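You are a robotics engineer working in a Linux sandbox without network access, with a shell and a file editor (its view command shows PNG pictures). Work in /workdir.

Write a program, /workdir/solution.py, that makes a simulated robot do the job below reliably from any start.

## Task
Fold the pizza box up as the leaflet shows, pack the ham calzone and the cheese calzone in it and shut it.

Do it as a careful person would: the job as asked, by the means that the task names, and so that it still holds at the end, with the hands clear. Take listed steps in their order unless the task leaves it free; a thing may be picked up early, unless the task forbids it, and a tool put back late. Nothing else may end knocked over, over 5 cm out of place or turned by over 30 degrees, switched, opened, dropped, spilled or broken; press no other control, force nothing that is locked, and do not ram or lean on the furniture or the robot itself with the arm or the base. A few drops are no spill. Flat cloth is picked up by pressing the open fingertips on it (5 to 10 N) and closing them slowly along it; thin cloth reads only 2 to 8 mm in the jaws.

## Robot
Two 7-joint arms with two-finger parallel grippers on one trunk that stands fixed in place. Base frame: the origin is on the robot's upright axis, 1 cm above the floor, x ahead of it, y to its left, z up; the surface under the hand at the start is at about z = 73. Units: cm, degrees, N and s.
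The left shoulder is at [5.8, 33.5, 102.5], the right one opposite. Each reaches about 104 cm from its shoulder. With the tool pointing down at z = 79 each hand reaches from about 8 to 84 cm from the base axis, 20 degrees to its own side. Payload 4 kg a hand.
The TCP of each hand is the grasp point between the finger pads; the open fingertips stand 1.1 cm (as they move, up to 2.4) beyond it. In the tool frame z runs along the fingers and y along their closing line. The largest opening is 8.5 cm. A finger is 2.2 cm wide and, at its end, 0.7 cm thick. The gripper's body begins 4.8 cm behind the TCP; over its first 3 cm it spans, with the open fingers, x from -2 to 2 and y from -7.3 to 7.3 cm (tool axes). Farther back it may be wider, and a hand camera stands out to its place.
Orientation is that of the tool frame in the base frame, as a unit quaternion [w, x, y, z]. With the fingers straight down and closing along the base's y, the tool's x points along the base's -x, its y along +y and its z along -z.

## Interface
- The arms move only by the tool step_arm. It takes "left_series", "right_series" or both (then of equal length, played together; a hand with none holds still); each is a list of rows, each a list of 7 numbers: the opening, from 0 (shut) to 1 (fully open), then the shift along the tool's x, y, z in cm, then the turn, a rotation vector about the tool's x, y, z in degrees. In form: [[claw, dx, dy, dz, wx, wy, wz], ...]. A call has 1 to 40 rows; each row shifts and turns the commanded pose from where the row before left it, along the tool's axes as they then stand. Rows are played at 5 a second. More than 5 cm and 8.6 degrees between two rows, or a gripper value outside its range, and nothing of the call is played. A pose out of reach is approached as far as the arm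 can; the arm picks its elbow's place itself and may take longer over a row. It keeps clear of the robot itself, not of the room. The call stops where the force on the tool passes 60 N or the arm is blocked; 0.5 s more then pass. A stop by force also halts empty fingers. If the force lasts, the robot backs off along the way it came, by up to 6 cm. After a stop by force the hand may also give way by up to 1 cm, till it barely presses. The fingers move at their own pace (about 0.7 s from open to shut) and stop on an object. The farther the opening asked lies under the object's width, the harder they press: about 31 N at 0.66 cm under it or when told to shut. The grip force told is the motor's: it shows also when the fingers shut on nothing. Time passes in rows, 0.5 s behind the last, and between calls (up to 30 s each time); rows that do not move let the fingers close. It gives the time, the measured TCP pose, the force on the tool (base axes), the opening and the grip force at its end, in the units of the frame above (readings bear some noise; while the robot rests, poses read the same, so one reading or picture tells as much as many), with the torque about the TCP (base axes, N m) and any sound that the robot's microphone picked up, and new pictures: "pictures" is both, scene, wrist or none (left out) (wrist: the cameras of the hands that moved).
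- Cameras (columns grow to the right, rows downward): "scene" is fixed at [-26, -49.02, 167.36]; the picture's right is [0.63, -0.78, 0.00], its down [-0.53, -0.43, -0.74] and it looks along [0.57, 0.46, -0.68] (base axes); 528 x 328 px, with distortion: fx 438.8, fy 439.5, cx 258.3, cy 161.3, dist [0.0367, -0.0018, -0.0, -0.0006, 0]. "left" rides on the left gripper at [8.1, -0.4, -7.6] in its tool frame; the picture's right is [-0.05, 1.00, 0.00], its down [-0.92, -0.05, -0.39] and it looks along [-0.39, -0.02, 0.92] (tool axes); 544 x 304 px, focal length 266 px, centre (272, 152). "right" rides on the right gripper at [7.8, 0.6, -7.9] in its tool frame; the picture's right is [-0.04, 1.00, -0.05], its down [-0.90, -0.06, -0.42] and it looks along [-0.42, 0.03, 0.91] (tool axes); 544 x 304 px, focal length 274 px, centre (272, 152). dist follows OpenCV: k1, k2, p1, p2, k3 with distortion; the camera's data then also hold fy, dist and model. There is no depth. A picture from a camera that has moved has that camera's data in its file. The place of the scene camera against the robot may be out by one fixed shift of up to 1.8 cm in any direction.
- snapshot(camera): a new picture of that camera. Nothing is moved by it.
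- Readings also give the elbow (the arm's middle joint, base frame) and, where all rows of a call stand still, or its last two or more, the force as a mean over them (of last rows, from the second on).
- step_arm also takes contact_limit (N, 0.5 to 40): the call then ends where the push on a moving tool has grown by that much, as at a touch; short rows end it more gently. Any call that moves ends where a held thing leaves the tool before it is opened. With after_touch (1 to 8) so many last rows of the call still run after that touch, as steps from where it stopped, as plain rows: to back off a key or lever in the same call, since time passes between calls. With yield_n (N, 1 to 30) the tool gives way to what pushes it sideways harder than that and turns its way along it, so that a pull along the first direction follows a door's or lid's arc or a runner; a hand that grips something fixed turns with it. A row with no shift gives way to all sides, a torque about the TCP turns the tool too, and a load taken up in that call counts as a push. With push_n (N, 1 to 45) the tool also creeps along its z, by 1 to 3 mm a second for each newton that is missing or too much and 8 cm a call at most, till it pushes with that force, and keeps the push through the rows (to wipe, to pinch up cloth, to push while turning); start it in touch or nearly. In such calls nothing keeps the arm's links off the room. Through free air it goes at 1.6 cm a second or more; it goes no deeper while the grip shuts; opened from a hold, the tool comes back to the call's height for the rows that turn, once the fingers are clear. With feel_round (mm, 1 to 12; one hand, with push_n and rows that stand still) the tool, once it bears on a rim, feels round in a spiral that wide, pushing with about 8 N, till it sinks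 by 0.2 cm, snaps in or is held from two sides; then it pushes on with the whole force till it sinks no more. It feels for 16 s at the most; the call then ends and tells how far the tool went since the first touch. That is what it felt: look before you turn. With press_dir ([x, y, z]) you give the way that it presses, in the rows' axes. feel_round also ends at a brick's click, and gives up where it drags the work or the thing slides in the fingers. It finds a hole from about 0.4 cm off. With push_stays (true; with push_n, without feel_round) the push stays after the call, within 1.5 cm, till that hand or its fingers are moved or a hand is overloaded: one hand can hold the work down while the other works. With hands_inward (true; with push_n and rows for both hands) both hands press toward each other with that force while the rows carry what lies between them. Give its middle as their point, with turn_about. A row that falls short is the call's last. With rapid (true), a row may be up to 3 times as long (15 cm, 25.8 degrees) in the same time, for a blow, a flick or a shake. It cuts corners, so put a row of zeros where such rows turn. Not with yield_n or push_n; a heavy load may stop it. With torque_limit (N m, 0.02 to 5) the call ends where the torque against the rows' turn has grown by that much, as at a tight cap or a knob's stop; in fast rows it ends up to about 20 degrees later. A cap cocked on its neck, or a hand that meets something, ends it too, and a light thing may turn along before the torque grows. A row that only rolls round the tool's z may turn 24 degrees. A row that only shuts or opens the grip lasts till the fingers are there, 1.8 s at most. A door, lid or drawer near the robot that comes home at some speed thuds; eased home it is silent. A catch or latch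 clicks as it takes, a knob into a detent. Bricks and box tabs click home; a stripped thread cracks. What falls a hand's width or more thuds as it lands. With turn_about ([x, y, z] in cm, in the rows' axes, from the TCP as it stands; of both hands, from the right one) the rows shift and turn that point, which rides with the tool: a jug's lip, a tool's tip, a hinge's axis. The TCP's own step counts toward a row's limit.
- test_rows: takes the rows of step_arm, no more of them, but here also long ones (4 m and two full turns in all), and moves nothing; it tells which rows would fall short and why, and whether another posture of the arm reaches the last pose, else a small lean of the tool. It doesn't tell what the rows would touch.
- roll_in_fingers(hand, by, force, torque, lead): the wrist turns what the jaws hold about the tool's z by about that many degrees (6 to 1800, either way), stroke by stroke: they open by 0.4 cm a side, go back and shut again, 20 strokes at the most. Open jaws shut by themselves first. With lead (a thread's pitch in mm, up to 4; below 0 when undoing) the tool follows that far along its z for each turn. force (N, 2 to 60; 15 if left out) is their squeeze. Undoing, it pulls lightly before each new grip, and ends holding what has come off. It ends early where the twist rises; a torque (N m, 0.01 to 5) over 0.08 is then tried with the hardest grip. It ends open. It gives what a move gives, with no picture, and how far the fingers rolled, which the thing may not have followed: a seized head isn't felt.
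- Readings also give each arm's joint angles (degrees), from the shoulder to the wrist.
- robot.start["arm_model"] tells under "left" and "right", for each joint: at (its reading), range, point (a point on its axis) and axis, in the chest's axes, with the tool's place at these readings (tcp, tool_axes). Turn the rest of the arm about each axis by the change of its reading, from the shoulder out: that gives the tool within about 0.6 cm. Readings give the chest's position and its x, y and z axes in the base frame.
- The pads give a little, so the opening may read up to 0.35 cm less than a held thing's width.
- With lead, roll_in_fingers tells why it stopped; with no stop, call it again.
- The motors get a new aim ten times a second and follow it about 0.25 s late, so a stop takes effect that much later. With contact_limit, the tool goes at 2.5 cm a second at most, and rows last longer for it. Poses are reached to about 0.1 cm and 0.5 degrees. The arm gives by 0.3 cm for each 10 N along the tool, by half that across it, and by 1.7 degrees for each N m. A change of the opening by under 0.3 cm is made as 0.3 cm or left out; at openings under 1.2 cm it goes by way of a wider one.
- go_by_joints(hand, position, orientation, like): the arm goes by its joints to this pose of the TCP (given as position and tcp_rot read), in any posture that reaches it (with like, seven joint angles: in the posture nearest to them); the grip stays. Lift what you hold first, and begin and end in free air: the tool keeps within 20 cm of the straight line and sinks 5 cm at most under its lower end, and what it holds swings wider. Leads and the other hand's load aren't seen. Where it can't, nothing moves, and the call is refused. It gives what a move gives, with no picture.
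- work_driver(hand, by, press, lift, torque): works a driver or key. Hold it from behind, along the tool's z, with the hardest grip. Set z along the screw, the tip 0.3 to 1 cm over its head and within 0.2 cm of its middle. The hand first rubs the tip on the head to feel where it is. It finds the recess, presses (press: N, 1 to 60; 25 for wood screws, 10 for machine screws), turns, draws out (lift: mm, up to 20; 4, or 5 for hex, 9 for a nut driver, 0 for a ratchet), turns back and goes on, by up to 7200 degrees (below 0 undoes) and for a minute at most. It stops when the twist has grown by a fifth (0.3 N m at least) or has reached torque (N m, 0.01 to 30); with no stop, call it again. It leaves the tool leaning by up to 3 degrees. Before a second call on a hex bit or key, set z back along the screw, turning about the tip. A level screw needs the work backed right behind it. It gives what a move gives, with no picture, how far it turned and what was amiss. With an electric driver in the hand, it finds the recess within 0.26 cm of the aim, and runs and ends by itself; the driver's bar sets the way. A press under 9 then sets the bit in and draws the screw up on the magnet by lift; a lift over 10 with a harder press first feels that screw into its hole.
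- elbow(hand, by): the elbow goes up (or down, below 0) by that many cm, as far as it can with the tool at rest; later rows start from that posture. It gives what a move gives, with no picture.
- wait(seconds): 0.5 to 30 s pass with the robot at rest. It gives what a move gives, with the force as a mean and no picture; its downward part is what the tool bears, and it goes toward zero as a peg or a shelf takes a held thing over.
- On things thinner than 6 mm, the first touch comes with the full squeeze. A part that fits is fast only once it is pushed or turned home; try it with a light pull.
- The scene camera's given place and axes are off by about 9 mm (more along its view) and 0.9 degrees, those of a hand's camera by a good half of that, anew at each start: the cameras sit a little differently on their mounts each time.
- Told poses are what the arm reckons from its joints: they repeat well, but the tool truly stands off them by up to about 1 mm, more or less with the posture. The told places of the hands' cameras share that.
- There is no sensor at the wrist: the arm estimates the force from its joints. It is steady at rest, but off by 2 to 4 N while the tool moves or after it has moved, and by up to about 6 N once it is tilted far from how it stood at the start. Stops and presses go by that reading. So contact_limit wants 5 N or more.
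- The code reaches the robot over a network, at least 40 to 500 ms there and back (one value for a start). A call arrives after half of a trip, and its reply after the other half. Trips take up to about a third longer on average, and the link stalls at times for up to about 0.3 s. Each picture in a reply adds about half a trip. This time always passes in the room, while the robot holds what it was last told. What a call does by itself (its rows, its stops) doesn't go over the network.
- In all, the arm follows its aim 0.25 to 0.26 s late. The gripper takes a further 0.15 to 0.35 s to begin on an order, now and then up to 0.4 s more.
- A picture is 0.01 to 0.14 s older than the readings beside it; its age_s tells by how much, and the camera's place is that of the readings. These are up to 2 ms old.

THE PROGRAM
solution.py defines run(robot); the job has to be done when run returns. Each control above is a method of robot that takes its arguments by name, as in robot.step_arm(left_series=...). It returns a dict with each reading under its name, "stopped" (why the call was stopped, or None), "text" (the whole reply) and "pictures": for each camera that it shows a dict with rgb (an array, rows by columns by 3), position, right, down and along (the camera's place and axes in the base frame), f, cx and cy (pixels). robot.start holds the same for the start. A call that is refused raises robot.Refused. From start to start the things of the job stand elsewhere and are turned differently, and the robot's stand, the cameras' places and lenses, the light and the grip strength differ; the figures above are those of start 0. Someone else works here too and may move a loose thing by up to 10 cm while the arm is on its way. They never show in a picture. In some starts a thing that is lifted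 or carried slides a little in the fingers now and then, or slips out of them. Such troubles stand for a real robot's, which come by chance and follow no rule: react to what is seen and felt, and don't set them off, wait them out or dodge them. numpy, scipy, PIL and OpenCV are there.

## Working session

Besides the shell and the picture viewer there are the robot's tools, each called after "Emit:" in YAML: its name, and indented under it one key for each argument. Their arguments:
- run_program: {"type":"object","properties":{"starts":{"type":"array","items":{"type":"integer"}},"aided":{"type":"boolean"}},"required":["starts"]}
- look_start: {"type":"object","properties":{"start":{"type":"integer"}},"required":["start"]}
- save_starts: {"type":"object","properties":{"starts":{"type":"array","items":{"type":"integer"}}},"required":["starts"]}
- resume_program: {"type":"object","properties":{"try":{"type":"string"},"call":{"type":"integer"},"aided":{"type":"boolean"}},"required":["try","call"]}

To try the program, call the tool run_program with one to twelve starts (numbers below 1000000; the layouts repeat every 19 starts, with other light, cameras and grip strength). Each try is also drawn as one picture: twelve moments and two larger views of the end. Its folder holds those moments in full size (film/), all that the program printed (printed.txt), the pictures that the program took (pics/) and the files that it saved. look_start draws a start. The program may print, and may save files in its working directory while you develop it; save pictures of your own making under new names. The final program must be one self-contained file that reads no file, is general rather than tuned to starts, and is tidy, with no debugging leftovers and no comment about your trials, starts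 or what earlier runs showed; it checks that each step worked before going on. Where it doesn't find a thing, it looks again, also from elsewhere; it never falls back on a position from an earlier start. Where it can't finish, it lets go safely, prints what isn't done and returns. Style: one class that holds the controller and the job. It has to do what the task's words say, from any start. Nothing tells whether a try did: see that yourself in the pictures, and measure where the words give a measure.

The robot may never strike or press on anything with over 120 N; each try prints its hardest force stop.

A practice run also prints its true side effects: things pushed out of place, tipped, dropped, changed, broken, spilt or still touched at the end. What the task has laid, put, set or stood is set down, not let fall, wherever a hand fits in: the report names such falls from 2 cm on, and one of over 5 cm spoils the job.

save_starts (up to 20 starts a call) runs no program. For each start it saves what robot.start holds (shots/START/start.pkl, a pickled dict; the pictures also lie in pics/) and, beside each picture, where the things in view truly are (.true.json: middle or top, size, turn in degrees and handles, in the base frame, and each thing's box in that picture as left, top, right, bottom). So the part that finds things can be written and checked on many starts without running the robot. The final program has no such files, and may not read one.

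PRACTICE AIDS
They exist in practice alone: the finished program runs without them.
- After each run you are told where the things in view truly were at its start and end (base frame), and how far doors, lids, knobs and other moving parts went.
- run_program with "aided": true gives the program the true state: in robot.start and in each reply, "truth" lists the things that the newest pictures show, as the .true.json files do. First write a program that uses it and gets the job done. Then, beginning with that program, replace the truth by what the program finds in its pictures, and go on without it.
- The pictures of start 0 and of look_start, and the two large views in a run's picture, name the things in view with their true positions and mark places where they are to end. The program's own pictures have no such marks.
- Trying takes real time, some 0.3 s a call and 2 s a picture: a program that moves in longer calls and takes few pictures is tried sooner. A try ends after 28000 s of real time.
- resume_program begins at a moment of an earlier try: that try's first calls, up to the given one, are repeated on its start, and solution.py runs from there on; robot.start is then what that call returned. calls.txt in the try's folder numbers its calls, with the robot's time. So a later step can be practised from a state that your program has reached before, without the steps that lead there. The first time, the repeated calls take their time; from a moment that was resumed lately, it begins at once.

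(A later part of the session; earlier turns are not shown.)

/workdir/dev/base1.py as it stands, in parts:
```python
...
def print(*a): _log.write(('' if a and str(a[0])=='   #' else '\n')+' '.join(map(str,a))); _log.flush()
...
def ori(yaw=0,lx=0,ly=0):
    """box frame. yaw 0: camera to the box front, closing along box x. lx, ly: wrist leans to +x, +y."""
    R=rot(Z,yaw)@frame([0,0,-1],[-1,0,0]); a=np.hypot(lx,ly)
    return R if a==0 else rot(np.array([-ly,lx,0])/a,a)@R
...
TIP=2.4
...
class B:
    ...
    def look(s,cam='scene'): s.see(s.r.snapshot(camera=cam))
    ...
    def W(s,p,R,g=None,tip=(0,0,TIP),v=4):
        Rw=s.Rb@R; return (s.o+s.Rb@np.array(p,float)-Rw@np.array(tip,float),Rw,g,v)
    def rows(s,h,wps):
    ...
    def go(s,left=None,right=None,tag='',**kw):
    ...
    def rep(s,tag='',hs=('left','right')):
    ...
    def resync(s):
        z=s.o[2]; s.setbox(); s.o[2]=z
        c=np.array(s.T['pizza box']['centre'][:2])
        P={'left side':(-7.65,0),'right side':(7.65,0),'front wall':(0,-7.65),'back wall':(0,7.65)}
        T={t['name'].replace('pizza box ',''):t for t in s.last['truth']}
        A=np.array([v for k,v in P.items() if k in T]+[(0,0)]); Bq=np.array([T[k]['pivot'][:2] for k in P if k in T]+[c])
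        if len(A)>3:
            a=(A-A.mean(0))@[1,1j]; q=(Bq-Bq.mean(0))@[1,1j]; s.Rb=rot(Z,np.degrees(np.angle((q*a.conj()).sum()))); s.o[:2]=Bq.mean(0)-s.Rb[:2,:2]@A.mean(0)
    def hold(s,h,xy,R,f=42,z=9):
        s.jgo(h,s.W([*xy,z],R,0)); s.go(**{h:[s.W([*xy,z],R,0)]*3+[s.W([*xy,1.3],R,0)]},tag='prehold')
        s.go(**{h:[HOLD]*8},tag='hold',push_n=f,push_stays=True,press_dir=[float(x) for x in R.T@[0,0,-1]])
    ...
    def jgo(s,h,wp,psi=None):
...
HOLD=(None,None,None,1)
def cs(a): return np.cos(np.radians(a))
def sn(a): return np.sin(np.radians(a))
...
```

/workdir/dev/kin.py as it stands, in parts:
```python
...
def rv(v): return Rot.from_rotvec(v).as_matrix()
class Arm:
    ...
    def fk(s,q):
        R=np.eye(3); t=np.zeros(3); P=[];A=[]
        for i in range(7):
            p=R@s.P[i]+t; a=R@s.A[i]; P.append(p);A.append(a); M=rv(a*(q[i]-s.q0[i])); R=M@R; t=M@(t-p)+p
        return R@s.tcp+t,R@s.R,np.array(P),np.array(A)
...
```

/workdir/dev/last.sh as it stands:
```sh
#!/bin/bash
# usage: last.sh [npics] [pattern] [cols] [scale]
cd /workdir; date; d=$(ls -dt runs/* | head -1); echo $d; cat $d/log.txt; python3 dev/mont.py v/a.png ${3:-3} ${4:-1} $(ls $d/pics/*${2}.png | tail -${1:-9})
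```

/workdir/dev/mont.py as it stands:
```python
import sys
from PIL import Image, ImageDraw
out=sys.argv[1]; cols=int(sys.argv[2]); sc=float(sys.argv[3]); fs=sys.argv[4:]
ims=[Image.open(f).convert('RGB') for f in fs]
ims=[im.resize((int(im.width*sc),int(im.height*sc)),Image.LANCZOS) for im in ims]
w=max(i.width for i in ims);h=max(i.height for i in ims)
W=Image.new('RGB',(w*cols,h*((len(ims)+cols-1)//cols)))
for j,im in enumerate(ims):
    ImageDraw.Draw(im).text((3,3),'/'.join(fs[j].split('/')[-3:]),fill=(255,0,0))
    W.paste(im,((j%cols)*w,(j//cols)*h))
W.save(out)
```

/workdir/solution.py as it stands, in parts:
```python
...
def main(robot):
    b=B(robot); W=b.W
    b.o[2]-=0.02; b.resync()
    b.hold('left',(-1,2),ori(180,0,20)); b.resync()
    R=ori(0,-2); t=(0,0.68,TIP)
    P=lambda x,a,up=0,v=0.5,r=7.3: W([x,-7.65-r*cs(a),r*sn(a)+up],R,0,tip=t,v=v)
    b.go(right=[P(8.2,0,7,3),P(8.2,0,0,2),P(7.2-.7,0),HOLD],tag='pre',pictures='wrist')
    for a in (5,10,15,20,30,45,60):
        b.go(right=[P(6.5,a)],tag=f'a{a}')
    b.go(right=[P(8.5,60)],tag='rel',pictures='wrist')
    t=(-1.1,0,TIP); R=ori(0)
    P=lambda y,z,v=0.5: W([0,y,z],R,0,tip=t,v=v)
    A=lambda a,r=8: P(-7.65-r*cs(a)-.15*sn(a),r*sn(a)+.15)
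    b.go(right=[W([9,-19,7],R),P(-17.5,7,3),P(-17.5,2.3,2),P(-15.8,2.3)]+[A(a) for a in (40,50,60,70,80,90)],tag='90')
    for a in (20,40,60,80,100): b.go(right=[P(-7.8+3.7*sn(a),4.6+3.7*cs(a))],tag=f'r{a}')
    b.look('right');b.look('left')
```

```bash
cd /workdir && dev/last.sh 4 '' 4 0.6 | cut -c1-170 | grep -v "^jgo\|^prehold"
```

```text
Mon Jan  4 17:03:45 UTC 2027
runs/021_start8
   # LS=74 RS=72 LFE=82 RFE=80 LBE=80 RBE=84 40.8 12.6 -88.0 0
hold t=155.6 | l tip[-1.   2.   0.6] err[0. 0. 0.] F[-5. -6. 42.] w0.0 g20 oF-1   #  40.8 12.6 -88.0 0
pre t=158.6 | r tip[  7.7 -15.   -0. ] err[ 0.5 -0.  -0. ] F[7. 0. 1.] w0.0 g24 oF42   #  40.8 12.5 -89.0 0
a5 t=159.6 | r tip[  7.7 -15.    0.4] err[ 0.5 -0.1 -0.3] F[ 6.  1. -3.] w0.0 g24 oF42   # FW=4 IW=-1 40.8 12.6 -89.0 0
a10 t=160.6 | r tip[  7.7 -14.9   1. ] err[ 0.4 -0.1 -0.3] F[ 5.  1. -3.] w0.0 g24 oF41   # FW=9 40.8 12.6 -89.0 0
a15 t=161.6 | r tip[  7.7 -14.8   1.6] err[ 0.5 -0.1 -0.3] F[ 5. -0. -5.] w0.0 g24 oF42   # FW=13 WT=1 40.8 12.6 -89.0 0
a20 t=162.6 | r tip[  7.2 -14.5   2.4] err[ 0.  -0.  -0.1] F[-1.  0. -1.] w0.0 g24 oF42   # FW=0 40.8 12.6 -89.0 0
a30 t=163.7 | r tip[  7.2 -14.    3.7] err[ 0. -0. -0.] F[-0.  1. -1.] w0.0 g24 oF41   #  40.9 12.6 -89.0 0
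a45 t=165.1 | r tip[  7.2 -12.8   5.1] err[ 0.  -0.  -0.1] F[ 1. -0.  0.] w0.0 g24 oF42   #  40.9 12.6 -89.0 0
a60 t=166.5 | r tip[  7.2 -11.3   6.3] err[ 0.  -0.  -0.1] F[-1.  0. -1.] w0.0 g24 oF41   #  40.9 12.6 -89.0 0
rel t=167.9 | r tip[  9.2 -11.3   6.3] err[ 0. -0. -0.] F[ 1.  0. -1.] w0.0 g25 oF42   #  40.9 12.6 -89.0 0
90 t=175.7 | r tip[ 0.  -8.9  8.1] err[ 0.   0.  -0.1] F[-1.  0. -1.] w0.0 g24 oF41   #  40.9 12.6 -89.0 0
r20 t=176.8 | r tip[ 0.  -7.7  8. ] err[ 0.  -0.1 -0. ] F[-2. -1. -1.] w0.0 g25 oF41   #  40.9 12.6 -89.0 0
r40 t=179.0 | r tip[ 0.  -6.6  7.4] err[ 0.  -0.1 -0. ] F[-2. -0. -2.] w0.0 g24 oF41   #  40.9 12.5 -89.0 0
r60 t=180.6 | r tip[-0.  -5.8  6.4] err[-0.  -0.  -0.1] F[-1. -1. -1.] w0.0 g24 oF41   #  40.9 12.5 -89.0 0
r80 t=181.8 | r tip[ 0.  -5.3  5.2] err[ 0. -0. -0.] F[-1.  1. -1.] w0.0 g24 oF41   #  40.9 12.5 -89.0 0
r100 t=183.0 | r tip[ 0.1 -5.3  3.9] err[ 0.1 -0.  -0. ] F[-0. -1. -1.] w0.0 g24 oF41   #  40.9 12.5 -89.0 0   #  40.9 12.5 -89.0 0   #  40.9 12.5 -89.0 0
```

```bash
cd /workdir && sed -i "s/    b.hold('left',(-1,2),ori(180,0,20)); b.resync()//; s/P(7.2-.7,0),HOLD/P(5.85,0),HOLD/; s/for a in (5,10,15,20,30,45,60):/for a in (20,40,60):/; s/b.go(right=\[P(6.5,a)\]/b.go(right=[P(5.85,a-10),P(5.85,a)]/" solution.py
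```

```text
(no output)
```

Emit:
resume_program:
  try: "021_start8"
  call: 46
  aided: true

```text
start 8: the program ran to its end; ended at 181 s after 13 calls; force stops 0; side effects: pizza box is still touched; picture: runs/022_start8/film.png
truly, at the start (base frame, cm): pizza box middle [40.5, 12.3, 74.8], turned -89.0 degrees; ham calzone middle [53.9, -9.2, 77.0], turned 110.0 degrees; pizza box inside top [40.7, 12.3, 75.0], turned -89.0 degrees; cheese calzone middle [43.9, -10.2, 77.0], turned -165.0 degrees; baking board middle [49.1, -10.7, 75.2], turned -89.0 degrees; pizza box left back ear middle [50.2, 22.2, 74.8], turned to 0.0 degrees (shut 90.0, open 0.0); pizza box back wall middle [50.4, 12.4, 74.8], turned to -0.0 degrees (shut 90.0, open 0.0); pizza box left lid wing middle [59.8, 21.4, 74.8], turned to 0.0 degrees (shut 90.0, open 0.0); pizza box left side middle [40.4, 22.1, 74.8], turned to 0.0 degrees (shut 90.0, open 0.0); pizza box lid middle [59.7, 12.6, 74.8], turned to -0.0 degrees (shut 90.0, open 0.0); pizza box right back ear middle [50.4, 2.7, 74.8], turned to 0.0 degrees (shut 90.0, open 0.0); pizza box right lid wing middle [60.1, 3.7, 74.8], turned to 0.0 degrees (shut 90.0, open 0.0); pizza box lid flap middle [68.5, 12.7, 74.8], turned to 0.0 degrees (shut 90.0, open 0.0); pizza box right side middle [40.7, 2.5, 74.8], turned to 0.0 degrees (shut 90.0, open 0.0); pizza box left front ear middle [30.4, 22.0, 74.8], turned to -0.0 degrees (shut 90.0, open 0.0); pizza box front wall middle [30.7, 12.2, 74.8], turned to -0.0 degrees (shut 90.0, open 0.0)
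truly, at the end (base frame, cm): pizza box middle [41.0, 12.7, 74.8], turned -90.0 degrees; ham calzone middle [53.9, -9.2, 77.0], turned 110.0 degrees; pizza box inside top [41.2, 12.7, 75.0], turned -90.0 degrees; cheese calzone middle [43.9, -10.2, 77.0], turned -165.0 degrees; pizza box right front ear middle [33.2, 7.0, 77.7], turned to 80.3 degrees (shut 90.0, open 0.0); pizza box left back ear middle [48.8, 18.6, 77.6], turned to 80.1 degrees (shut 90.0, open 0.0); pizza box left front ear middle [33.4, 18.5, 77.7], turned to 81.8 degrees (shut 90.0, open 0.0); pizza box back wall middle [50.8, 12.7, 74.8], turned to 0.1 degrees (shut 90.0, open 0.0); pizza box front wall middle [31.2, 12.8, 74.8], turned to 0.0 degrees (shut 90.0, open 0.0); pizza box left side middle [41.1, 21.0, 76.9], turned to 73.5 degrees (shut 90.0, open 0.0); pizza box right back ear middle [48.6, 6.7, 77.6], turned to 83.4 degrees (shut 90.0, open 0.0); pizza box wall top middle [28.7, 12.8, 74.8], turned to 0.6 degrees (shut 90.0, open 0.0); pizza box right side middle [41.0, 4.4, 76.9], turned to 71.9 degrees (shut 90.0, open 0.0); pizza box inner wall middle [26.3, 12.9, 74.8], turned to -0.6 degrees (shut 90.0, open 0.0); pizza box lid middle [60.1, 12.6, 74.8], turned to -0.1 degrees (shut 90.0, open 0.0); pizza box left lid wing middle [60.5, 21.4, 74.8], turned to 0.0 degrees (shut 90.0, open 0.0)
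truly, parts that move: pizza box left back ear turns from 90 (shut) to 0 (open) degrees: 0 at the start, 0 to 80.1 on the way, 80.1 at the end; pizza box back wall turns from 90 (shut) to 0 (open) degrees: -0 at the start, -0 to 0.1 on the way, 0.1 at the end; pizza box left lid wing turns from 90 (shut) to 0 (open) degrees: 0 at the start, 0 to 0 on the way, 0 at the end; pizza box left side turns from 90 (shut) to 0 (open) degrees: 0 at the start, 0 to 73.5 on the way, 73.5 at the end; pizza box lid turns from 90 (shut) to 0 (open) degrees: -0 at the start, -0.1 to -0 on the way, -0.1 at the end; pizza box right back ear turns from 90 (shut) to 0 (open) degrees: 0 at the start, 0 to 83.5 on the way, 83.4 at the end; pizza box right lid wing turns from 90 (shut) to 0 (open) degrees: 0 at the start, 0 to 0 on the way, 0 at the end; pizza box lid flap turns from 90 (shut) to 0 (open) degrees: 0 at the start, 0 to 0 on the way, 0 at the end
```

```bash
cd /workdir && dev/last.sh 3 '' 3 0.8 | cut -c1-170 | grep -v "^jgo\|^prehold"
```

```text
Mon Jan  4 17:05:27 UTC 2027
runs/022_start8
   # LS=74 RS=72 LFE=82 RFE=80 LBE=80 RBE=84 40.8 12.6 -88.0 0
pre t=158.8 | r tip[  7.2 -15.   -0.1] err[ 0.6 -0.  -0.1] F[ 9. -1.  1.] w0.0 g24 oF41   # WT=-1 41.0 12.7 -90.0 0
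a20 t=160.6 | r tip[  6.5 -14.5   2.5] err[-0. -0. -0.] F[-1.  1. -2.] w0.0 g24 oF41   # WT=1 41.0 12.8 -90.0 0
a40 t=162.4 | r tip[  6.5 -13.2   4.7] err[-0.1  0.  -0. ] F[-1. -0. -1.] w0.0 g24 oF41   #  41.0 12.8 -90.0 0
a60 t=164.2 | r tip[  6.5 -11.3   6.3] err[-0.  0. -0.] F[-0.  1. -2.] w0.0 g24 oF41   #  41.0 12.8 -90.0 0
rel t=166.0 | r tip[  9.1 -11.3   6.2] err[-0.1  0.  -0.1] F[-1.  0. -0.] w0.0 g24 oF41   #  41.0 12.8 -90.0 0
90 t=173.8 | r tip[-0.1 -8.8  8.1] err[-0.1  0.1 -0.1] F[-1.  1. -1.] w0.0 g25 oF41   #  41.0 12.8 -90.0 0
r20 t=175.0 | r tip[-0.  -7.5  8. ] err[-0.   0.1 -0.1] F[-1.  1. -1.] w0.0 g24 oF41   #  41.0 12.8 -90.0 0
r40 t=177.4 | r tip[-0.  -6.5  7.4] err[-0.   0.1 -0.1] F[-1.  1. -2.] w0.0 g24 oF41   #  41.0 12.8 -90.0 0
r60 t=178.6 | r tip[-0.  -5.7  6.4] err[-0.   0.  -0.1] F[-1.  1. -2.] w0.0 g24 oF40   #  41.0 12.7 -90.0 0
r80 t=179.7 | r tip[-0.  -5.2  5.2] err[-0.   0.1 -0.1] F[-0.  2. -1.] w0.0 g24 oF41   #  41.0 12.7 -90.0 0
r100 t=180.9 | r tip[-0.  -5.3  3.9] err[-0.  -0.  -0.1] F[-1.  1. -0.] w0.0 g24 oF40   #  41.0 12.7 -90.0 0   #  41.0 12.7 -90.0 0   #  41.0 12.7 -90.0 0
```

View /workdir/v/a.png

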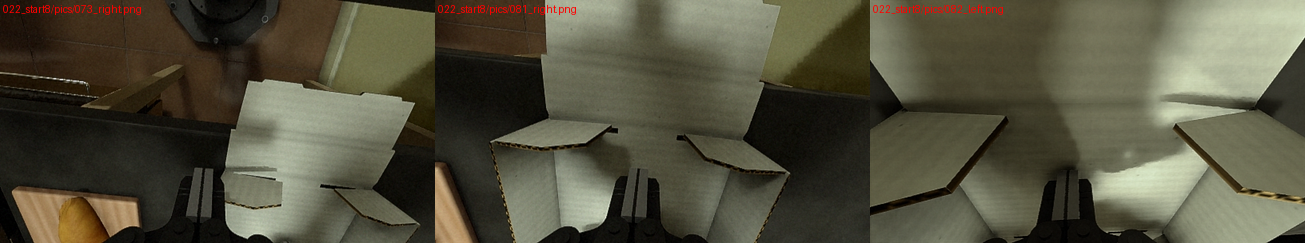

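```bash
cd /workdir && cat dev/base1.py > solution.py; cat >> solution.py <<'E'
def main(robot):
    b=B(robot); W=b.W
    b.o[2]-=0.02; b.resync()
    R=ori(0,0,2); t=(-1.1,0,TIP)
    P=lambda y,z,v=0.5: W([0,y,z],R,0,tip=t,v=v)
    b.go(right=[P(-17.6,6,3),P(-17.6,0,2),P(-16.65+.45,0),HOLD],tag='pre')
    for a in (10,20,30,45,60):
        r=9-0.45-max(0,a-20)/100
        b.go(right=[P(-7.65-r*cs(a),r*sn(a))],tag=f'a{a}')
    A=lambda a,r=8: P(-7.65-r*cs(a)-.15*sn(a),r*sn(a)+.15)
    b.go(right=[A(50,10),A(25,10),A(15,10)],tag='rel')
    b.go(right=[A(17,8.3)]+[A(a) for a in (40,50,60,70,80,90)],tag='90')
    for a in (20,40,60,80,100): b.go(right=[P(-7.8+3.7*sn(a),4.6+3.7*cs(a))],tag=f'r{a}')
    b.look('right');b.look('left')
E
```

```text
(no output)
```

Emit:
resume_program:
  try: "021_start8"
  call: 46
  aided: true

```text
start 8: the program ran to its end; ended at 183 s after 15 calls; force stops 0; side effects: pizza box is still touched; picture: runs/023_start8/film.png
truly, at the start (base frame, cm): pizza box middle [40.5, 12.3, 74.8], turned -89.0 degrees; ham calzone middle [53.9, -9.2, 77.0], turned 110.0 degrees; pizza box inside top [40.7, 12.3, 75.0], turned -89.0 degrees; cheese calzone middle [43.9, -10.2, 77.0], turned -165.0 degrees; baking board middle [49.1, -10.7, 75.2], turned -89.0 degrees; pizza box left back ear middle [50.2, 22.2, 74.8], turned to 0.0 degrees (shut 90.0, open 0.0); pizza box back wall middle [50.4, 12.4, 74.8], turned to -0.0 degrees (shut 90.0, open 0.0); pizza box left lid wing middle [59.8, 21.4, 74.8], turned to 0.0 degrees (shut 90.0, open 0.0); pizza box left side middle [40.4, 22.1, 74.8], turned to 0.0 degrees (shut 90.0, open 0.0); pizza box lid middle [59.7, 12.6, 74.8], turned to -0.0 degrees (shut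 90.0, open 0.0); pizza box right back ear middle [50.4, 2.7, 74.8], turned to 0.0 degrees (shut 90.0, open 0.0); pizza box right lid wing middle [60.1, 3.7, 74.8], turned to 0.0 degrees (shut 90.0, open 0.0); pizza box lid flap middle [68.5, 12.7, 74.8], turned to 0.0 degrees (shut 90.0, open 0.0); pizza box right side middle [40.7, 2.5, 74.8], turned to 0.0 degrees (shut 90.0, open 0.0); pizza box left front ear middle [30.4, 22.0, 74.8], turned to -0.0 degrees (shut 90.0, open 0.0); pizza box front wall middle [30.7, 12.2, 74.8], turned to -0.0 degrees (shut 90.0, open 0.0)
truly, at the end (base frame, cm): pizza box middle [40.9, 12.5, 74.8], turned -89.0 degrees; ham calzone middle [53.9, -9.2, 77.0], turned 110.0 degrees; pizza box inside top [41.1, 12.5, 75.0], turned -89.0 degrees; cheese calzone middle [43.9, -10.2, 77.0], turned -165.0 degrees; pizza box left back ear middle [48.6, 18.6, 77.6], turned to 80.1 degrees (shut 90.0, open 0.0); pizza box left front ear middle [33.1, 18.0, 77.7], turned to 81.8 degrees (shut 90.0, open 0.0); pizza box right front ear middle [33.3, 6.5, 77.7], turned to 80.4 degrees (shut 90.0, open 0.0); pizza box back wall middle [50.8, 12.7, 74.8], turned to 0.0 degrees (shut 90.0, open 0.0); pizza box left side middle [40.8, 20.7, 76.9], turned to 73.5 degrees (shut 90.0, open 0.0); pizza box front wall middle [31.1, 12.3, 74.8], turned to 0.1 degrees (shut 90.0, open 0.0); pizza box right back ear middle [48.7, 6.6, 77.6], turned to 83.4 degrees (shut 90.0, open 0.0); pizza box wall top middle [28.6, 12.2, 74.9], turned to 4.2 degrees (shut 90.0, open 0.0); pizza box right side middle [41.1, 4.2, 76.9], turned to 71.9 degrees (shut 90.0, open 0.0); pizza box inner wall middle [26.2, 12.2, 75.0], turned to -1.4 degrees (shut 90.0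, open 0.0); pizza box lid middle [60.1, 12.9, 74.8], turned to -0.0 degrees (shut 90.0, open 0.0); pizza box left lid wing middle [60.2, 21.7, 74.8], turned to 0.0 degrees (shut 90.0, open 0.0)
truly, parts that move: pizza box left back ear turns from 90 (shut) to 0 (open) degrees: 0 at the start, 0 to 80.1 on the way, 80.1 at the end; pizza box back wall turns from 90 (shut) to 0 (open) degrees: -0 at the start, -0 to -0 on the way, 0 at the end; pizza box left lid wing turns from 90 (shut) to 0 (open) degrees: 0 at the start, 0 to 0 on the way, 0 at the end; pizza box left side turns from 90 (shut) to 0 (open) degrees: 0 at the start, 0 to 73.5 on the way, 73.5 at the end; pizza box lid turns from 90 (shut) to 0 (open) degrees: -0 at the start, -0 to -0 on the way, -0 at the end; pizza box right back ear turns from 90 (shut) to 0 (open) degrees: 0 at the start, 0 to 83.5 on the way, 83.4 at the end; pizza box right lid wing turns from 90 (shut) to 0 (open) degrees: 0 at the start, 0 to 0 on the way, 0 at the end; pizza box lid flap turns from 90 (shut) to 0 (open) degrees: 0 at the start, 0 to 0 on the way, 0 at the end
```

```bash
cd /workdir && dev/last.sh 2 '' 3 0.8 | cut -c1-170 | grep -v "^jgo\|^prehold"
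```

```text
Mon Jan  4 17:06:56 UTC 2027
runs/023_start8
   # LS=74 RS=72 LFE=82 RFE=80 LBE=80 RBE=84 40.8 12.6 -88.0 0
pre t=158.2 | r tip[  0.  -17.8  -0. ] err[ 0.  -0.5 -0. ] F[ 0. -7. -1.] w0.0 g20 oF42   #  40.8 12.5 -89.0 0
a10 t=159.4 | r tip[  0.  -17.6   1.4] err[ 0.  -0.4 -0.1] F[-0. -8. -0.] w0.0 g20 oF42   # FW=5 WT=4 IW=3 40.8 12.5 -89.0 0
a20 t=160.6 | r tip[  0.  -17.3   2.9] err[ 0.  -0.4 -0.1] F[-1. -6.  0.] w0.0 g20 oF41   # FW=10 WT=9 IW=8 40.9 12.5 -89.0 0
a30 t=161.7 | r tip[  0.  -16.5   4.2] err[ 0.  -0.4 -0. ] F[ 0. -7.  0.] w0.0 g20 oF41   # FW=14 WT=15 IW=13 40.9 12.5 -89.0 0
a45 t=163.3 | r tip[ -0.  -14.5   5.9] err[-0.   0.1  0. ] F[-1.  1. -2.] w0.0 g24 oF41   # FW=0 WT=4 IW=-1 40.9 12.5 -89.0 0
a60 t=165.0 | r tip[ -0.  -12.8   7.1] err[-0.  0. -0.] F[ 0. -0. -1.] w0.0 g24 oF41   #  40.9 12.5 -89.0 0
rel t=169.4 | r tip[ -0.  -18.4   2.8] err[-0.   0.   0.1] F[-2.  0. -0.] w0.0 g24 oF41   #  40.9 12.5 -89.0 0
90 t=175.2 | r tip[ 0.1 -8.8  8.2] err[ 0.1  0.1 -0. ] F[-1.  1. -1.] w0.0 g25 oF41   #  40.9 12.5 -89.0 0
r20 t=178.0 | r tip[ 0.  -7.6  8.2] err[0.  0.1 0.1] F[-1.  1. -2.] w0.0 g24 oF41   #  40.9 12.5 -89.0 0
r40 t=178.8 | r tip[ 0.  -7.6  8.2] err[ 0.  -1.1  0.7] F[-1.  1. -2.] w0.0 g24 oF41
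   EX {'right hand out of reach, approached as far as the arm can': 'row 1 (row 1: the arm would meet the other arm; short by 0.4 cm and 0.0 degrees)'}   #  40.9 12.5 -89
r60 t=180.0 | r tip[-0.  -7.2  7.8] err[ 0.  -1.5  1.3] F[-1.  1. -2.] w0.0 g24 oF41
   EX {'right hand out of reach, approached as far as the arm can': 'row 2 (row 2: the arm would meet the other arm; short by 0.4 cm and 0.0 degrees)'}   #  40.9 12.5 -89
r80 t=181.2 | r tip[ 0.  -6.8  6.6] err[ 0.  -1.6  1.3] F[-3.  2. -1.] w0.0 g24 oF41   #  40.9 12.5 -89.0 0
r100 t=182.4 | r tip[ 0.  -6.8  5.3] err[ 0.  -1.6  1.3] F[-1.  1. -2.] w0.0 g24 oF41   #  40.9 12.5 -89.0 0   #  40.9 12.5 -89.0 0   #  40.9 12.5 -89.0 0
```

```bash
cd /workdir
cat dev/base1.py > solution.py; cat >> solution.py <<'E'
def main(robot):
    b=B(robot); W=b.W
    b.o[2]-=0.02; b.resync()
    b.hold('left',(0,3),ori(-90,0,38)); b.resync()
    R=ori(0,0,2); t=(-1.1,0,TIP)
    P=lambda y,z,v=0.5: W([0,y,z],R,0,tip=t,v=v)
    A=lambda a,r=8: P(-7.65-r*cs(a)-.15*sn(a),r*sn(a)+.15-.15*cs(a))
    b.go(right=[P(-17.6,6,3)])
    for k in range(2):
        b.go(right=[P(-17.6,0,2),A(0,8.5),HOLD]+[A(a,8.5-max(0,a-20)/100) for a in (10,20,30,45)],tag='lift')
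        if k==0: b.go(right=[A(35,10),A(15,10)],tag='rel')
    b.go(right=[A(a) for a in (60,70,80,90)],tag='90')
    for a in (20,40,60,80,100): b.go(right=[P(-7.8+3.7*sn(a),4.6+3.7*cs(a))],tag=f'r{a}')
    b.look('right');b.look('left')
E
```

```text
(no output)
```

Emit:
resume_program:
  try: "020_start8"
  call: 43
  aided: true

```text
start 8: the program ran to its end; ended at 168 s after 15 calls; force stops 0; side effects: pizza box is still touched; pizza box inner is still touched; picture: runs/024_start8/film.png
truly, at the start (base frame, cm): pizza box middle [40.5, 12.3, 74.8], turned -89.0 degrees; ham calzone middle [53.9, -9.2, 77.0], turned 110.0 degrees; pizza box inside top [40.7, 12.3, 75.0], turned -89.0 degrees; cheese calzone middle [43.9, -10.2, 77.0], turned -165.0 degrees; baking board middle [49.1, -10.7, 75.2], turned -89.0 degrees; pizza box left back ear middle [50.2, 22.2, 74.8], turned to 0.0 degrees (shut 90.0, open 0.0); pizza box back wall middle [50.4, 12.4, 74.8], turned to -0.0 degrees (shut 90.0, open 0.0); pizza box left lid wing middle [59.8, 21.4, 74.8], turned to 0.0 degrees (shut 90.0, open 0.0); pizza box left side middle [40.4, 22.1, 74.8], turned to 0.0 degrees (shut 90.0, open 0.0); pizza box lid middle [59.7, 12.6, 74.8], turned to -0.0 degrees (shut 90.0, open 0.0); pizza box right back ear middle [50.4, 2.7, 74.8], turned to 0.0 degrees (shut 90.0, open 0.0); pizza box right lid wing middle [60.1, 3.7, 74.8], turned to 0.0 degrees (shut 90.0, open 0.0); pizza box lid flap middle [68.5, 12.7, 74.8], turned to 0.0 degrees (shut 90.0, open 0.0); pizza box right side middle [40.7, 2.5, 74.8], turned to 0.0 degrees (shut 90.0, open 0.0); pizza box left front ear middle [30.4, 22.0, 74.8], turned to -0.0 degrees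 (shut 90.0, open 0.0); pizza box front wall middle [30.7, 12.2, 74.8], turned to -0.0 degrees (shut 90.0, open 0.0)
truly, at the end (base frame, cm): pizza box middle [41.0, 12.5, 74.8], turned -89.0 degrees; ham calzone middle [53.9, -9.2, 77.0], turned 110.0 degrees; pizza box inside top [41.1, 12.5, 75.0], turned -89.0 degrees; cheese calzone middle [43.9, -10.2, 77.0], turned -165.0 degrees; pizza box inner wall middle [29.5, 12.2, 80.6], turned to 8.4 degrees (shut 90.0, open 0.0); pizza box wall top middle [30.2, 12.2, 78.2], turned to 21.4 degrees (shut 90.0, open 0.0); pizza box back wall middle [50.8, 12.7, 74.8], turned to 0.0 degrees (shut 90.0, open 0.0); pizza box front wall middle [31.8, 12.3, 76.4], turned to 45.4 degrees (shut 90.0, open 0.0); pizza box left back ear middle [48.6, 18.6, 77.6], turned to 80.1 degrees (shut 90.0, open 0.0); pizza box right back ear middle [48.7, 6.7, 77.6], turned to 83.5 degrees (shut 90.0, open 0.0); pizza box right front ear middle [33.3, 6.5, 77.7], turned to 80.4 degrees (shut 90.0, open 0.0); pizza box left front ear middle [33.1, 18.0, 77.7], turned to 81.8 degrees (shut 90.0, open 0.0); pizza box left side middle [40.8, 20.7, 76.9], turned to 73.5 degrees (shut 90.0, open 0.0); pizza box right side middle [41.2, 4.2, 76.9], turned to 71.9 degrees (shut 90.0, open 0.0); pizza box lid middle [60.1, 12.9, 74.8], turned to -0.0 degrees (shut 90.0, open 0.0); pizza box left lid wing middle [60.2, 21.8, 74.8], turned to 0.0 degrees (shut 90.0, open 0.0)
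truly, parts that move: pizza box left back ear turns from 90 (shut) to 0 (open) degrees: 0 at the start, 0 to 80.1 on the way, 80.1 at the end; pizza box back wall turns from 90 (shut) to 0 (open) degrees: -0 at the start, -0 to -0 on the way, 0 at the end; pizza box left lid wing turns from 90 (shut) to 0 (open) degrees: 0 at the start, 0 to 0 on the way, 0 at the end; pizza box left side turns from 90 (shut) to 0 (open) degrees: 0 at the start, 0 to 73.5 on the way, 73.5 at the end; pizza box lid turns from 90 (shut) to 0 (open) degrees: -0 at the start, -0 to -0 on the way, -0 at the end; pizza box right back ear turns from 90 (shut) to 0 (open) degrees: 0 at the start, 0 to 83.5 on the way, 83.5 at the end; pizza box right lid wing turns from 90 (shut) to 0 (open) degrees: 0 at the start, 0 to 0 on the way, 0 at the end; pizza box lid flap turns from 90 (shut) to 0 (open) degrees: 0 at the start, 0 to 0 on the way, 0 at the end
```

```bash
cd /workdir && dev/last.sh 2 '' 3 0.8 | cut -c1-170 | grep -v "^jgo\|^prehold"
```

```text
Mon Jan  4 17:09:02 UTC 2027
runs/024_start8
   # LS=74 RS=72 LFE=82 RFE=80 LBE=80 RBE=84 40.8 12.6 -88.0 0
hold t=147.7 | l tip[-0.   3.   0.5] err[0. 0. 0.] F[-3. -8. 42.] w0.0 g24 oF-1   #  40.8 12.6 -88.0 0
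 t=148.9 | r tip[ -0.  -18.7   6.1] err[-0. -0.  0.] F[-0.  1. -2.] w0.0 g24 oF42   #  40.8 12.5 -88.0 0
lift t=153.7 | r tip[  0.  -15.    5.9] err[ 0.  -0.3  0. ] F[-0. -4. -0.] w0.0 g20 oF41   # FW=22 WT=27 IW=14 40.9 12.5 -89.0 0
rel t=156.7 | r tip[  0.  -18.6   2.6] err[ 0.  -0.1 -0. ] F[-1.  2. -0.] w0.0 g25 oF42   # FW=4 WT=8 IW=-1 40.9 12.5 -89.0 0
lift t=161.3 | r tip[  0.  -14.9   5.9] err[ 0.  -0.2 -0. ] F[-1. -1. -2.] w0.0 g20 oF41   # FW=31 WT=22 IW=9 40.9 12.5 -89.0 0
90 t=162.9 | r tip[  0.  -13.7   6.7] err[ 0.  -4.8 -1.5] F[ 0. -2.  0.] w0.0 g20 oF41
   EX {'right hand out of reach, approached as far as the arm can': 'row 5 (row 5: the arm would meet the other arm; short by 0.4 cm and 0.0 degrees)'}   # FW=38 WT=24 IW
r20 t=163.6 | r tip[  0.  -13.7   6.7] err[ 0.  -6.1 -1.4] F[ 0. -2.  0.] w0.0 g20 oF41
   EX {'right hand out of reach, approached as far as the arm can': 'row 1 (row 1: the arm would meet the other arm; short by 0.4 cm and 0.0 degrees)'}   #  40.9 12.5 -89
r40 t=164.4 | r tip[  0.  -13.7   6.7] err[ 0.  -7.2 -0.7] F[ 0. -2.  0.] w0.0 g20 oF41
   EX {'right hand out of reach, approached as far as the arm can': 'row 1 (row 1: the arm would meet the other arm; short by 0.4 cm and 0.0 degrees)'}   #  41.0 12.5 -89
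r60 t=165.2 | r tip[  0.  -13.7   6.7] err[ 0.  -8.   0.2] F[ 0. -2.  0.] w0.0 g20 oF41
   EX {'right hand out of reach, approached as far as the arm can': 'row 1 (row 1: the arm would meet the other arm; short by 0.4 cm and 0.0 degrees)'}   #  41.0 12.5 -89
r80 t=166.4 | r tip[ -0.  -13.2   5.5] err[-0.  -7.9  0.2] F[-1. -1.  0.] w0.0 g20 oF41   # FW=44 WT=23 IW=10 41.0 12.5 -89.0 0
r100 t=167.6 | r tip[  0.  -13.2   4.2] err[ 0.1 -8.   0.2] F[ 1. -2.  1.] w0.0 g20 oF41   # FW=45 WT=21 IW=8 41.0 12.5 -89.0 0   #  41.0 12.5 -89.0 0   #  41.0 12.5 -89.
```

```bash
cd /workdir
cat dev/base1.py > solution.py; cat >> solution.py <<'E'
def main(robot):
    b=B(robot); W=b.W
    b.jgo('left',W([-18,8,22],ori(180)),0); b.jgo('right',W([28,8,26],ori(190)),-5)
    rng=np.random.default_rng(1); out=[]; c0=dict(b.cmd); b.go(left=[(None,None,0,1)]*4,right=[(None,None,0,1)]*4)
    for i in range(500):
        b.cmd=dict(c0); S={}
        c=np.array([rng.uniform(-2,8),rng.uniform(3,14),15]); d=rng.uniform(-50,50); d=np.array([cs(d),sn(d),0]); off=rng.normal(0,[2,3,2.5])
        for h,sg in(('left',-1),('right',1)):
            l=rng.normal(0,10,2)+sg*d[:2]*rng.uniform(0,15)
            R=ori(180+rng.uniform(-110,110),*l)
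            r=b.rows(h,[W(c+sg*d*15+off*(sg>0),R,0)]); r+=[[0]*7]*(17-len(r))
            r+=b.rows(h,[W(c+off*(sg>0),R,0,v=15/23)])
            S[h+'_series']=r
        if max(map(len,S.values()))>40: continue
        try: rep=robot.test_rows(**S)
        except robot.Refused as e: print(e); continue
        out.append((S,rep['text']))
    pickle.dump(({k:v for k,v in b.last.items() if k!='pictures'},out),open('cal.pkl','wb'))
    for S,t in out[:3]: print(t[:600])
E
```

```text
(no output)
```

Emit:
run_program:
  starts: [8]
  aided: true

```text
start 8: the program ran to its end; ended at 55 s after 503 calls; force stops 0; side effects: none; picture: runs/025_start8/film.png
truly, at the start (base frame, cm): pizza box middle [40.5, 12.3, 74.8], turned -89.0 degrees; ham calzone middle [53.9, -9.2, 77.0], turned 110.0 degrees; pizza box inside top [40.7, 12.3, 75.0], turned -89.0 degrees; cheese calzone middle [43.9, -10.2, 77.0], turned -165.0 degrees; baking board middle [49.1, -10.7, 75.2], turned -89.0 degrees; pizza box left back ear middle [50.2, 22.2, 74.8], turned to 0.0 degrees (shut 90.0, open 0.0); pizza box back wall middle [50.4, 12.4, 74.8], turned to -0.0 degrees (shut 90.0, open 0.0); pizza box left lid wing middle [59.8, 21.4, 74.8], turned to 0.0 degrees (shut 90.0, open 0.0); pizza box left side middle [40.4, 22.1, 74.8], turned to 0.0 degrees (shut 90.0, open 0.0); pizza box lid middle [59.7, 12.6, 74.8], turned to -0.0 degrees (shut 90.0, open 0.0); pizza box right back ear middle [50.4, 2.7, 74.8], turned to 0.0 degrees (shut 90.0, open 0.0); pizza box right lid wing middle [60.1, 3.7, 74.8], turned to 0.0 degrees (shut 90.0, open 0.0); pizza box lid flap middle [68.5, 12.7, 74.8], turned to 0.0 degrees (shut 90.0, open 0.0); pizza box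 right side middle [40.7, 2.5, 74.8], turned to 0.0 degrees (shut 90.0, open 0.0); pizza box left front ear middle [30.4, 22.0, 74.8], turned to -0.0 degrees (shut 90.0, open 0.0); pizza box front wall middle [30.7, 12.2, 74.8], turned to -0.0 degrees (shut 90.0, open 0.0)
truly, at the end (base frame, cm): pizza box middle [40.5, 12.3, 74.8], turned -89.0 degrees; ham calzone middle [53.9, -9.2, 77.0], turned 110.0 degrees; pizza box inside top [40.7, 12.3, 75.0], turned -89.0 degrees; cheese calzone middle [43.9, -10.2, 77.0], turned -165.0 degrees; pizza box left back ear middle [50.2, 22.2, 74.8], turned to 0.0 degrees (shut 90.0, open 0.0); pizza box left side middle [40.4, 22.1, 74.8], turned to 0.0 degrees (shut 90.0, open 0.0); baking board middle [49.1, -10.7, 75.2], turned -89.0 degrees; pizza box left lid wing middle [59.8, 21.4, 74.8], turned to 0.0 degrees (shut 90.0, open 0.0); pizza box back wall middle [50.4, 12.4, 74.8], turned to -0.0 degrees (shut 90.0, open 0.0); pizza box left front ear middle [30.4, 22.0, 74.8], turned to -0.0 degrees (shut 90.0, open 0.0); pizza box lid middle [59.7, 12.6, 74.8], turned to -0.0 degrees (shut 90.0, open 0.0); pizza box right back ear middle [50.4, 2.7, 74.8], turned to 0.0 degrees (shut 90.0, open 0.0); pizza box right side middle [40.7, 2.5, 74.8], turned to 0.0 degrees (shut 90.0, open 0.0); pizza box front wall middle [30.7, 12.2, 74.8], turned to -0.0 degrees (shut 90.0, open 0.0); pizza box right lid wing middle [60.1, 3.7, 74.8], turned to 0.0 degrees (shut 90.0, open 0.0); pizza box lid flap middle [68.5, 12.7, 74.8], turned to 0.0 degrees (shut 90.0, open 0.0)
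truly, parts that move: pizza box left back ear turns from 90 (shut) to 0 (open) degrees: 0 at the start, 0 to 0 on the way, 0 at the end; pizza box back wall turns from 90 (shut) to 0 (open) degrees: -0 at the start, -0 to -0 on the way, -0 at the end; pizza box left lid wing turns from 90 (shut) to 0 (open) degrees: 0 at the start, 0 to 0 on the way, 0 at the end; pizza box left side turns from 90 (shut) to 0 (open) degrees: 0 at the start, 0 to 0 on the way, 0 at the end; pizza box lid turns from 90 (shut) to 0 (open) degrees: -0 at the start, -0 to -0 on the way, -0 at the end; pizza box right back ear turns from 90 (shut) to 0 (open) degrees: 0 at the start, 0 to 0 on the way, 0 at the end; pizza box right lid wing turns from 90 (shut) to 0 (open) degrees: 0 at the start, 0 to 0 on the way, 0 at the end; pizza box lid flap turns from 90 (shut) to 0 (open) degrees: 0 at the start, 0 to 0 on the way, 0 at the end
```

```bash
cd /workdir && dev/last.sh 2 '' 3 0.8 | cut -c1-700 | grep -v "^jgo\|^prehold"
```

```text
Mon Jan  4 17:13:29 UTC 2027
runs/025_start8
   #  40.5 12.3 -89.0 0
 t=19.1 | l tip[-18.   8.  22.] err[ 0. -0. -0.] F[ 2. -0.  1.] w0.0 g24 | r tip[28.   8.  26.1] err[-0.   0.   0.1] F[-0.  0. -1.] w0.0 g24   #  40.5 12.3 -89.0 0
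every row is in reach
every row is in reach
every row is in reach
```

```bash
cd /workdir && python3 - <<'E'
import pickle,collections,re
last,out=pickle.load(open('runs/025_start8/cal.pkl','rb'))
c=collections.Counter(re.sub(r'[-\d.]+','#',t)[:130] for S,t in out)
for k,v in c.most_common(8): print(v,k)
print([t for S,t in out if 'other arm' in t][:2])
E
```

```text
389 every row is in reach
67 left hand would fall short: row # (row #: the arm would meet the other arm; short by # cm and # degrees; another posture of the ar
16 right hand would fall short: row # (row #: the arm would meet the other arm; short by # cm and # degrees; another posture of the a
4 right hand would fall short: row #, # (row #: joint # at its end (# is at the shoulder); short by # cm and # degrees; no clear pos
3 right hand would fall short: row #, #, #, #, # (row #: joint # at its end (# is at the shoulder); short by # cm and # degrees; no 
3 right hand would fall short: row #, #, # (row #: joint # at its end (# is at the shoulder); short by # cm and # degrees; no clear 
2 right hand would fall short: row # (row #: joint # at its end (# is at the shoulder); short by # cm and # degrees; another posture
2 right hand would fall short: row # (row #: joint # at its end (# is at the shoulder); short by # cm and # degrees; no clear postur
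['left hand would fall short: row 32 (row 32: the arm would meet the other arm; short by 0.6 cm and 0.0 degrees; another posture of the arm reaches the last pose)\nright hand would fall short: row 13, 14, 23, 28, 32, 37, 40 (row 13: joint 6 at its end (1 is at the shoulder); short by 0.5 cm and 2.0 degrees; no clear posture reaches the last pose from here; it does with the tool turned by [20.0, -22.0, -2.0] degrees about the base axes)', 'left hand would fall short: row 37 (row 37: the arm would meet the other arm; short by 0.3 cm and 0.0 degrees; another posture of the arm reaches the last pose)']
```

```bash
cd /workdir
cat dev/base1.py > solution.py; cat >> solution.py <<'E'
def main(robot):
    b=B(robot); W=b.W
    rng=np.random.default_rng(1); out=[]
    for yaw,lx,ly in ((180,0,0),(135,-20,0),(90,-25,10),(90,0,-10),(180,-30,15),(225,-20,0),(270,-20,0),(270,0,20),(270,-25,-15),(200,-35,-20)):
      b.jgo('left',W([-3,8,15],ori(yaw,lx,ly)),-10); c0=dict(b.cmd); last={k:v for k,v in b.last.items() if k!='pictures'}
      for i in range(70):
        b.cmd=dict(c0); h='right'
        c=np.array([-3,8,15]); d=rng.uniform(-60,60); d=np.array([cs(d),sn(d),0]); off=rng.normal(0,[2,3,2.5])
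        l=rng.normal(0,10,2)+d[:2]*rng.uniform(0,15)
        R=ori(215+rng.uniform(-130,130),*l)
        r=b.rows(h,[W(c+d*25+off,R,0)]); r+=b.rows(h,[W(c+off,R,0,v=25/(40-len(r)))])
        S={h+'_series':r}
        try: rep=robot.test_rows(**S)
        except robot.Refused as e: print(e); continue
        out.append((last,r,rep['text']))
      b.cmd=c0
    pickle.dump(out,open('cal.pkl','wb'))
E
```

```text
(no output)
```

Emit:
resume_program:
  try: "025_start8"
  call: 3
  aided: true

```text
start 8: the program ran to its end; ended at 102 s after 710 calls; force stops 0; side effects: none; picture: runs/026_start8/film.png
truly, at the start (base frame, cm): pizza box middle [40.5, 12.3, 74.8], turned -89.0 degrees; ham calzone middle [53.9, -9.2, 77.0], turned 110.0 degrees; pizza box inside top [40.7, 12.3, 75.0], turned -89.0 degrees; cheese calzone middle [43.9, -10.2, 77.0], turned -165.0 degrees; baking board middle [49.1, -10.7, 75.2], turned -89.0 degrees; pizza box left back ear middle [50.2, 22.2, 74.8], turned to 0.0 degrees (shut 90.0, open 0.0); pizza box back wall middle [50.4, 12.4, 74.8], turned to -0.0 degrees (shut 90.0, open 0.0); pizza box left lid wing middle [59.8, 21.4, 74.8], turned to 0.0 degrees (shut 90.0, open 0.0); pizza box left side middle [40.4, 22.1, 74.8], turned to 0.0 degrees (shut 90.0, open 0.0); pizza box lid middle [59.7, 12.6, 74.8], turned to -0.0 degrees (shut 90.0, open 0.0); pizza box right back ear middle [50.4, 2.7, 74.8], turned to 0.0 degrees (shut 90.0, open 0.0); pizza box right lid wing middle [60.1, 3.7, 74.8], turned to 0.0 degrees (shut 90.0, open 0.0); pizza box lid flap middle [68.5, 12.7, 74.8], turned to 0.0 degrees (shut 90.0, open 0.0); pizza box right side middle [40.7, 2.5, 74.8], turned to 0.0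 degrees (shut 90.0, open 0.0); pizza box left front ear middle [30.4, 22.0, 74.8], turned to -0.0 degrees (shut 90.0, open 0.0); pizza box front wall middle [30.7, 12.2, 74.8], turned to -0.0 degrees (shut 90.0, open 0.0)
truly, at the end (base frame, cm): pizza box middle [40.5, 12.3, 74.8], turned -89.0 degrees; ham calzone middle [53.9, -9.2, 77.0], turned 110.0 degrees; pizza box inside top [40.7, 12.3, 75.0], turned -89.0 degrees; cheese calzone middle [43.9, -10.2, 77.0], turned -165.0 degrees; pizza box back wall middle [50.4, 12.4, 74.8], turned to -0.0 degrees (shut 90.0, open 0.0); pizza box left back ear middle [50.2, 22.2, 74.8], turned to 0.0 degrees (shut 90.0, open 0.0); pizza box left side middle [40.4, 22.1, 74.8], turned to 0.0 degrees (shut 90.0, open 0.0); pizza box lid middle [59.7, 12.6, 74.8], turned to -0.0 degrees (shut 90.0, open 0.0); pizza box left lid wing middle [59.8, 21.4, 74.8], turned to 0.0 degrees (shut 90.0, open 0.0); pizza box right back ear middle [50.4, 2.7, 74.8], turned to 0.0 degrees (shut 90.0, open 0.0); pizza box right side middle [40.7, 2.5, 74.8], turned to 0.0 degrees (shut 90.0, open 0.0); pizza box front wall middle [30.7, 12.2, 74.8], turned to -0.0 degrees (shut 90.0, open 0.0); pizza box right lid wing middle [60.1, 3.7, 74.8], turned to 0.0 degrees (shut 90.0, open 0.0); pizza box left front ear middle [30.4, 22.0, 74.8], turned to -0.0 degrees (shut 90.0, open 0.0); pizza box wall top middle [28.2, 12.2, 74.8], turned to -0.0 degrees (shut 90.0, open 0.0); pizza box lid flap middle [68.5, 12.7, 74.8], turned to 0.0 degrees (shut 90.0, open 0.0)
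truly, parts that move: pizza box left back ear turns from 90 (shut) to 0 (open) degrees: 0 at the start, 0 to 0 on the way, 0 at the end; pizza box back wall turns from 90 (shut) to 0 (open) degrees: -0 at the start, -0 to -0 on the way, -0 at the end; pizza box left lid wing turns from 90 (shut) to 0 (open) degrees: 0 at the start, 0 to 0 on the way, 0 at the end; pizza box left side turns from 90 (shut) to 0 (open) degrees: 0 at the start, 0 to 0 on the way, 0 at the end; pizza box lid turns from 90 (shut) to 0 (open) degrees: -0 at the start, -0 to -0 on the way, -0 at the end; pizza box right back ear turns from 90 (shut) to 0 (open) degrees: 0 at the start, 0 to 0 on the way, 0 at the end; pizza box right lid wing turns from 90 (shut) to 0 (open) degrees: 0 at the start, 0 to 0 on the way, 0 at the end; pizza box lid flap turns from 90 (shut) to 0 (open) degrees: 0 at the start, 0 to 0 on the way, 0 at the end
```

```bash
cd /workdir && cat > dev/cal.py <<'E'
import pickle,collections,re,sys,numpy as np
sys.path.insert(0,'dev')
from kin import *
out=pickle.load(open('runs/026_start8/cal.pkl','rb'))
st=pickle.load(open('shots/8/start.pkl','rb')); A={h:Arm(st,h) for h in('left','right')}
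D=[]
for last,rows,t in out:
    m=re.search(r'short: row (\d+)[^(]*\(row \d+: the arm would meet the other arm; short by ([\d.]+)',t)
    if not m: continue
    k=int(m[1]); sh=float(m[2]); q=np.radians(last['right_joint angles']); p,R,_,_=A['right'].fk(q)
    if any(abs(np.array(rows[k-1][4:]))>0.01): continue
    for i,r in enumerate(rows[:k]):
        r=np.array(r); f=1 if i<k-1 else max(0,1-sh/np.linalg.norm(r[1:4]))
        p=p+R@r[1:4]*f; R=R@rv(np.radians(r[4:]))
        for _ in range(2):
            pp,RR,P,Ax=A['right'].fk(q); q=q+np.linalg.pinv(np.vstack([np.cross(Ax,pp-P).T/30,Ax.T]))@np.r_[(p-pp)/30,Rot.from_matrix(R@RR.T).as_rotvec()]
    D.append((np.radians(last['left_joint angles']),q,sh,np.linalg.norm(rows[k-1][1:4])))
pickle.dump(D,open('dev/cal.pkl','wb')); print(len(D),len(out),np.percentile([d[2] for d in D],[5,50,95]))
E
python3 dev/cal.py; ls runs/026_start8/film
```

```text
202 700 [0.3   0.7   1.095]
00_0s.png
01_8s.png
02_22s.png
03_31s.png
04_39s.png
05_51s.png
06_56s.png
07_71s.png
08_78s.png
09_83s.png
10_97s.png
11_102s.png
```

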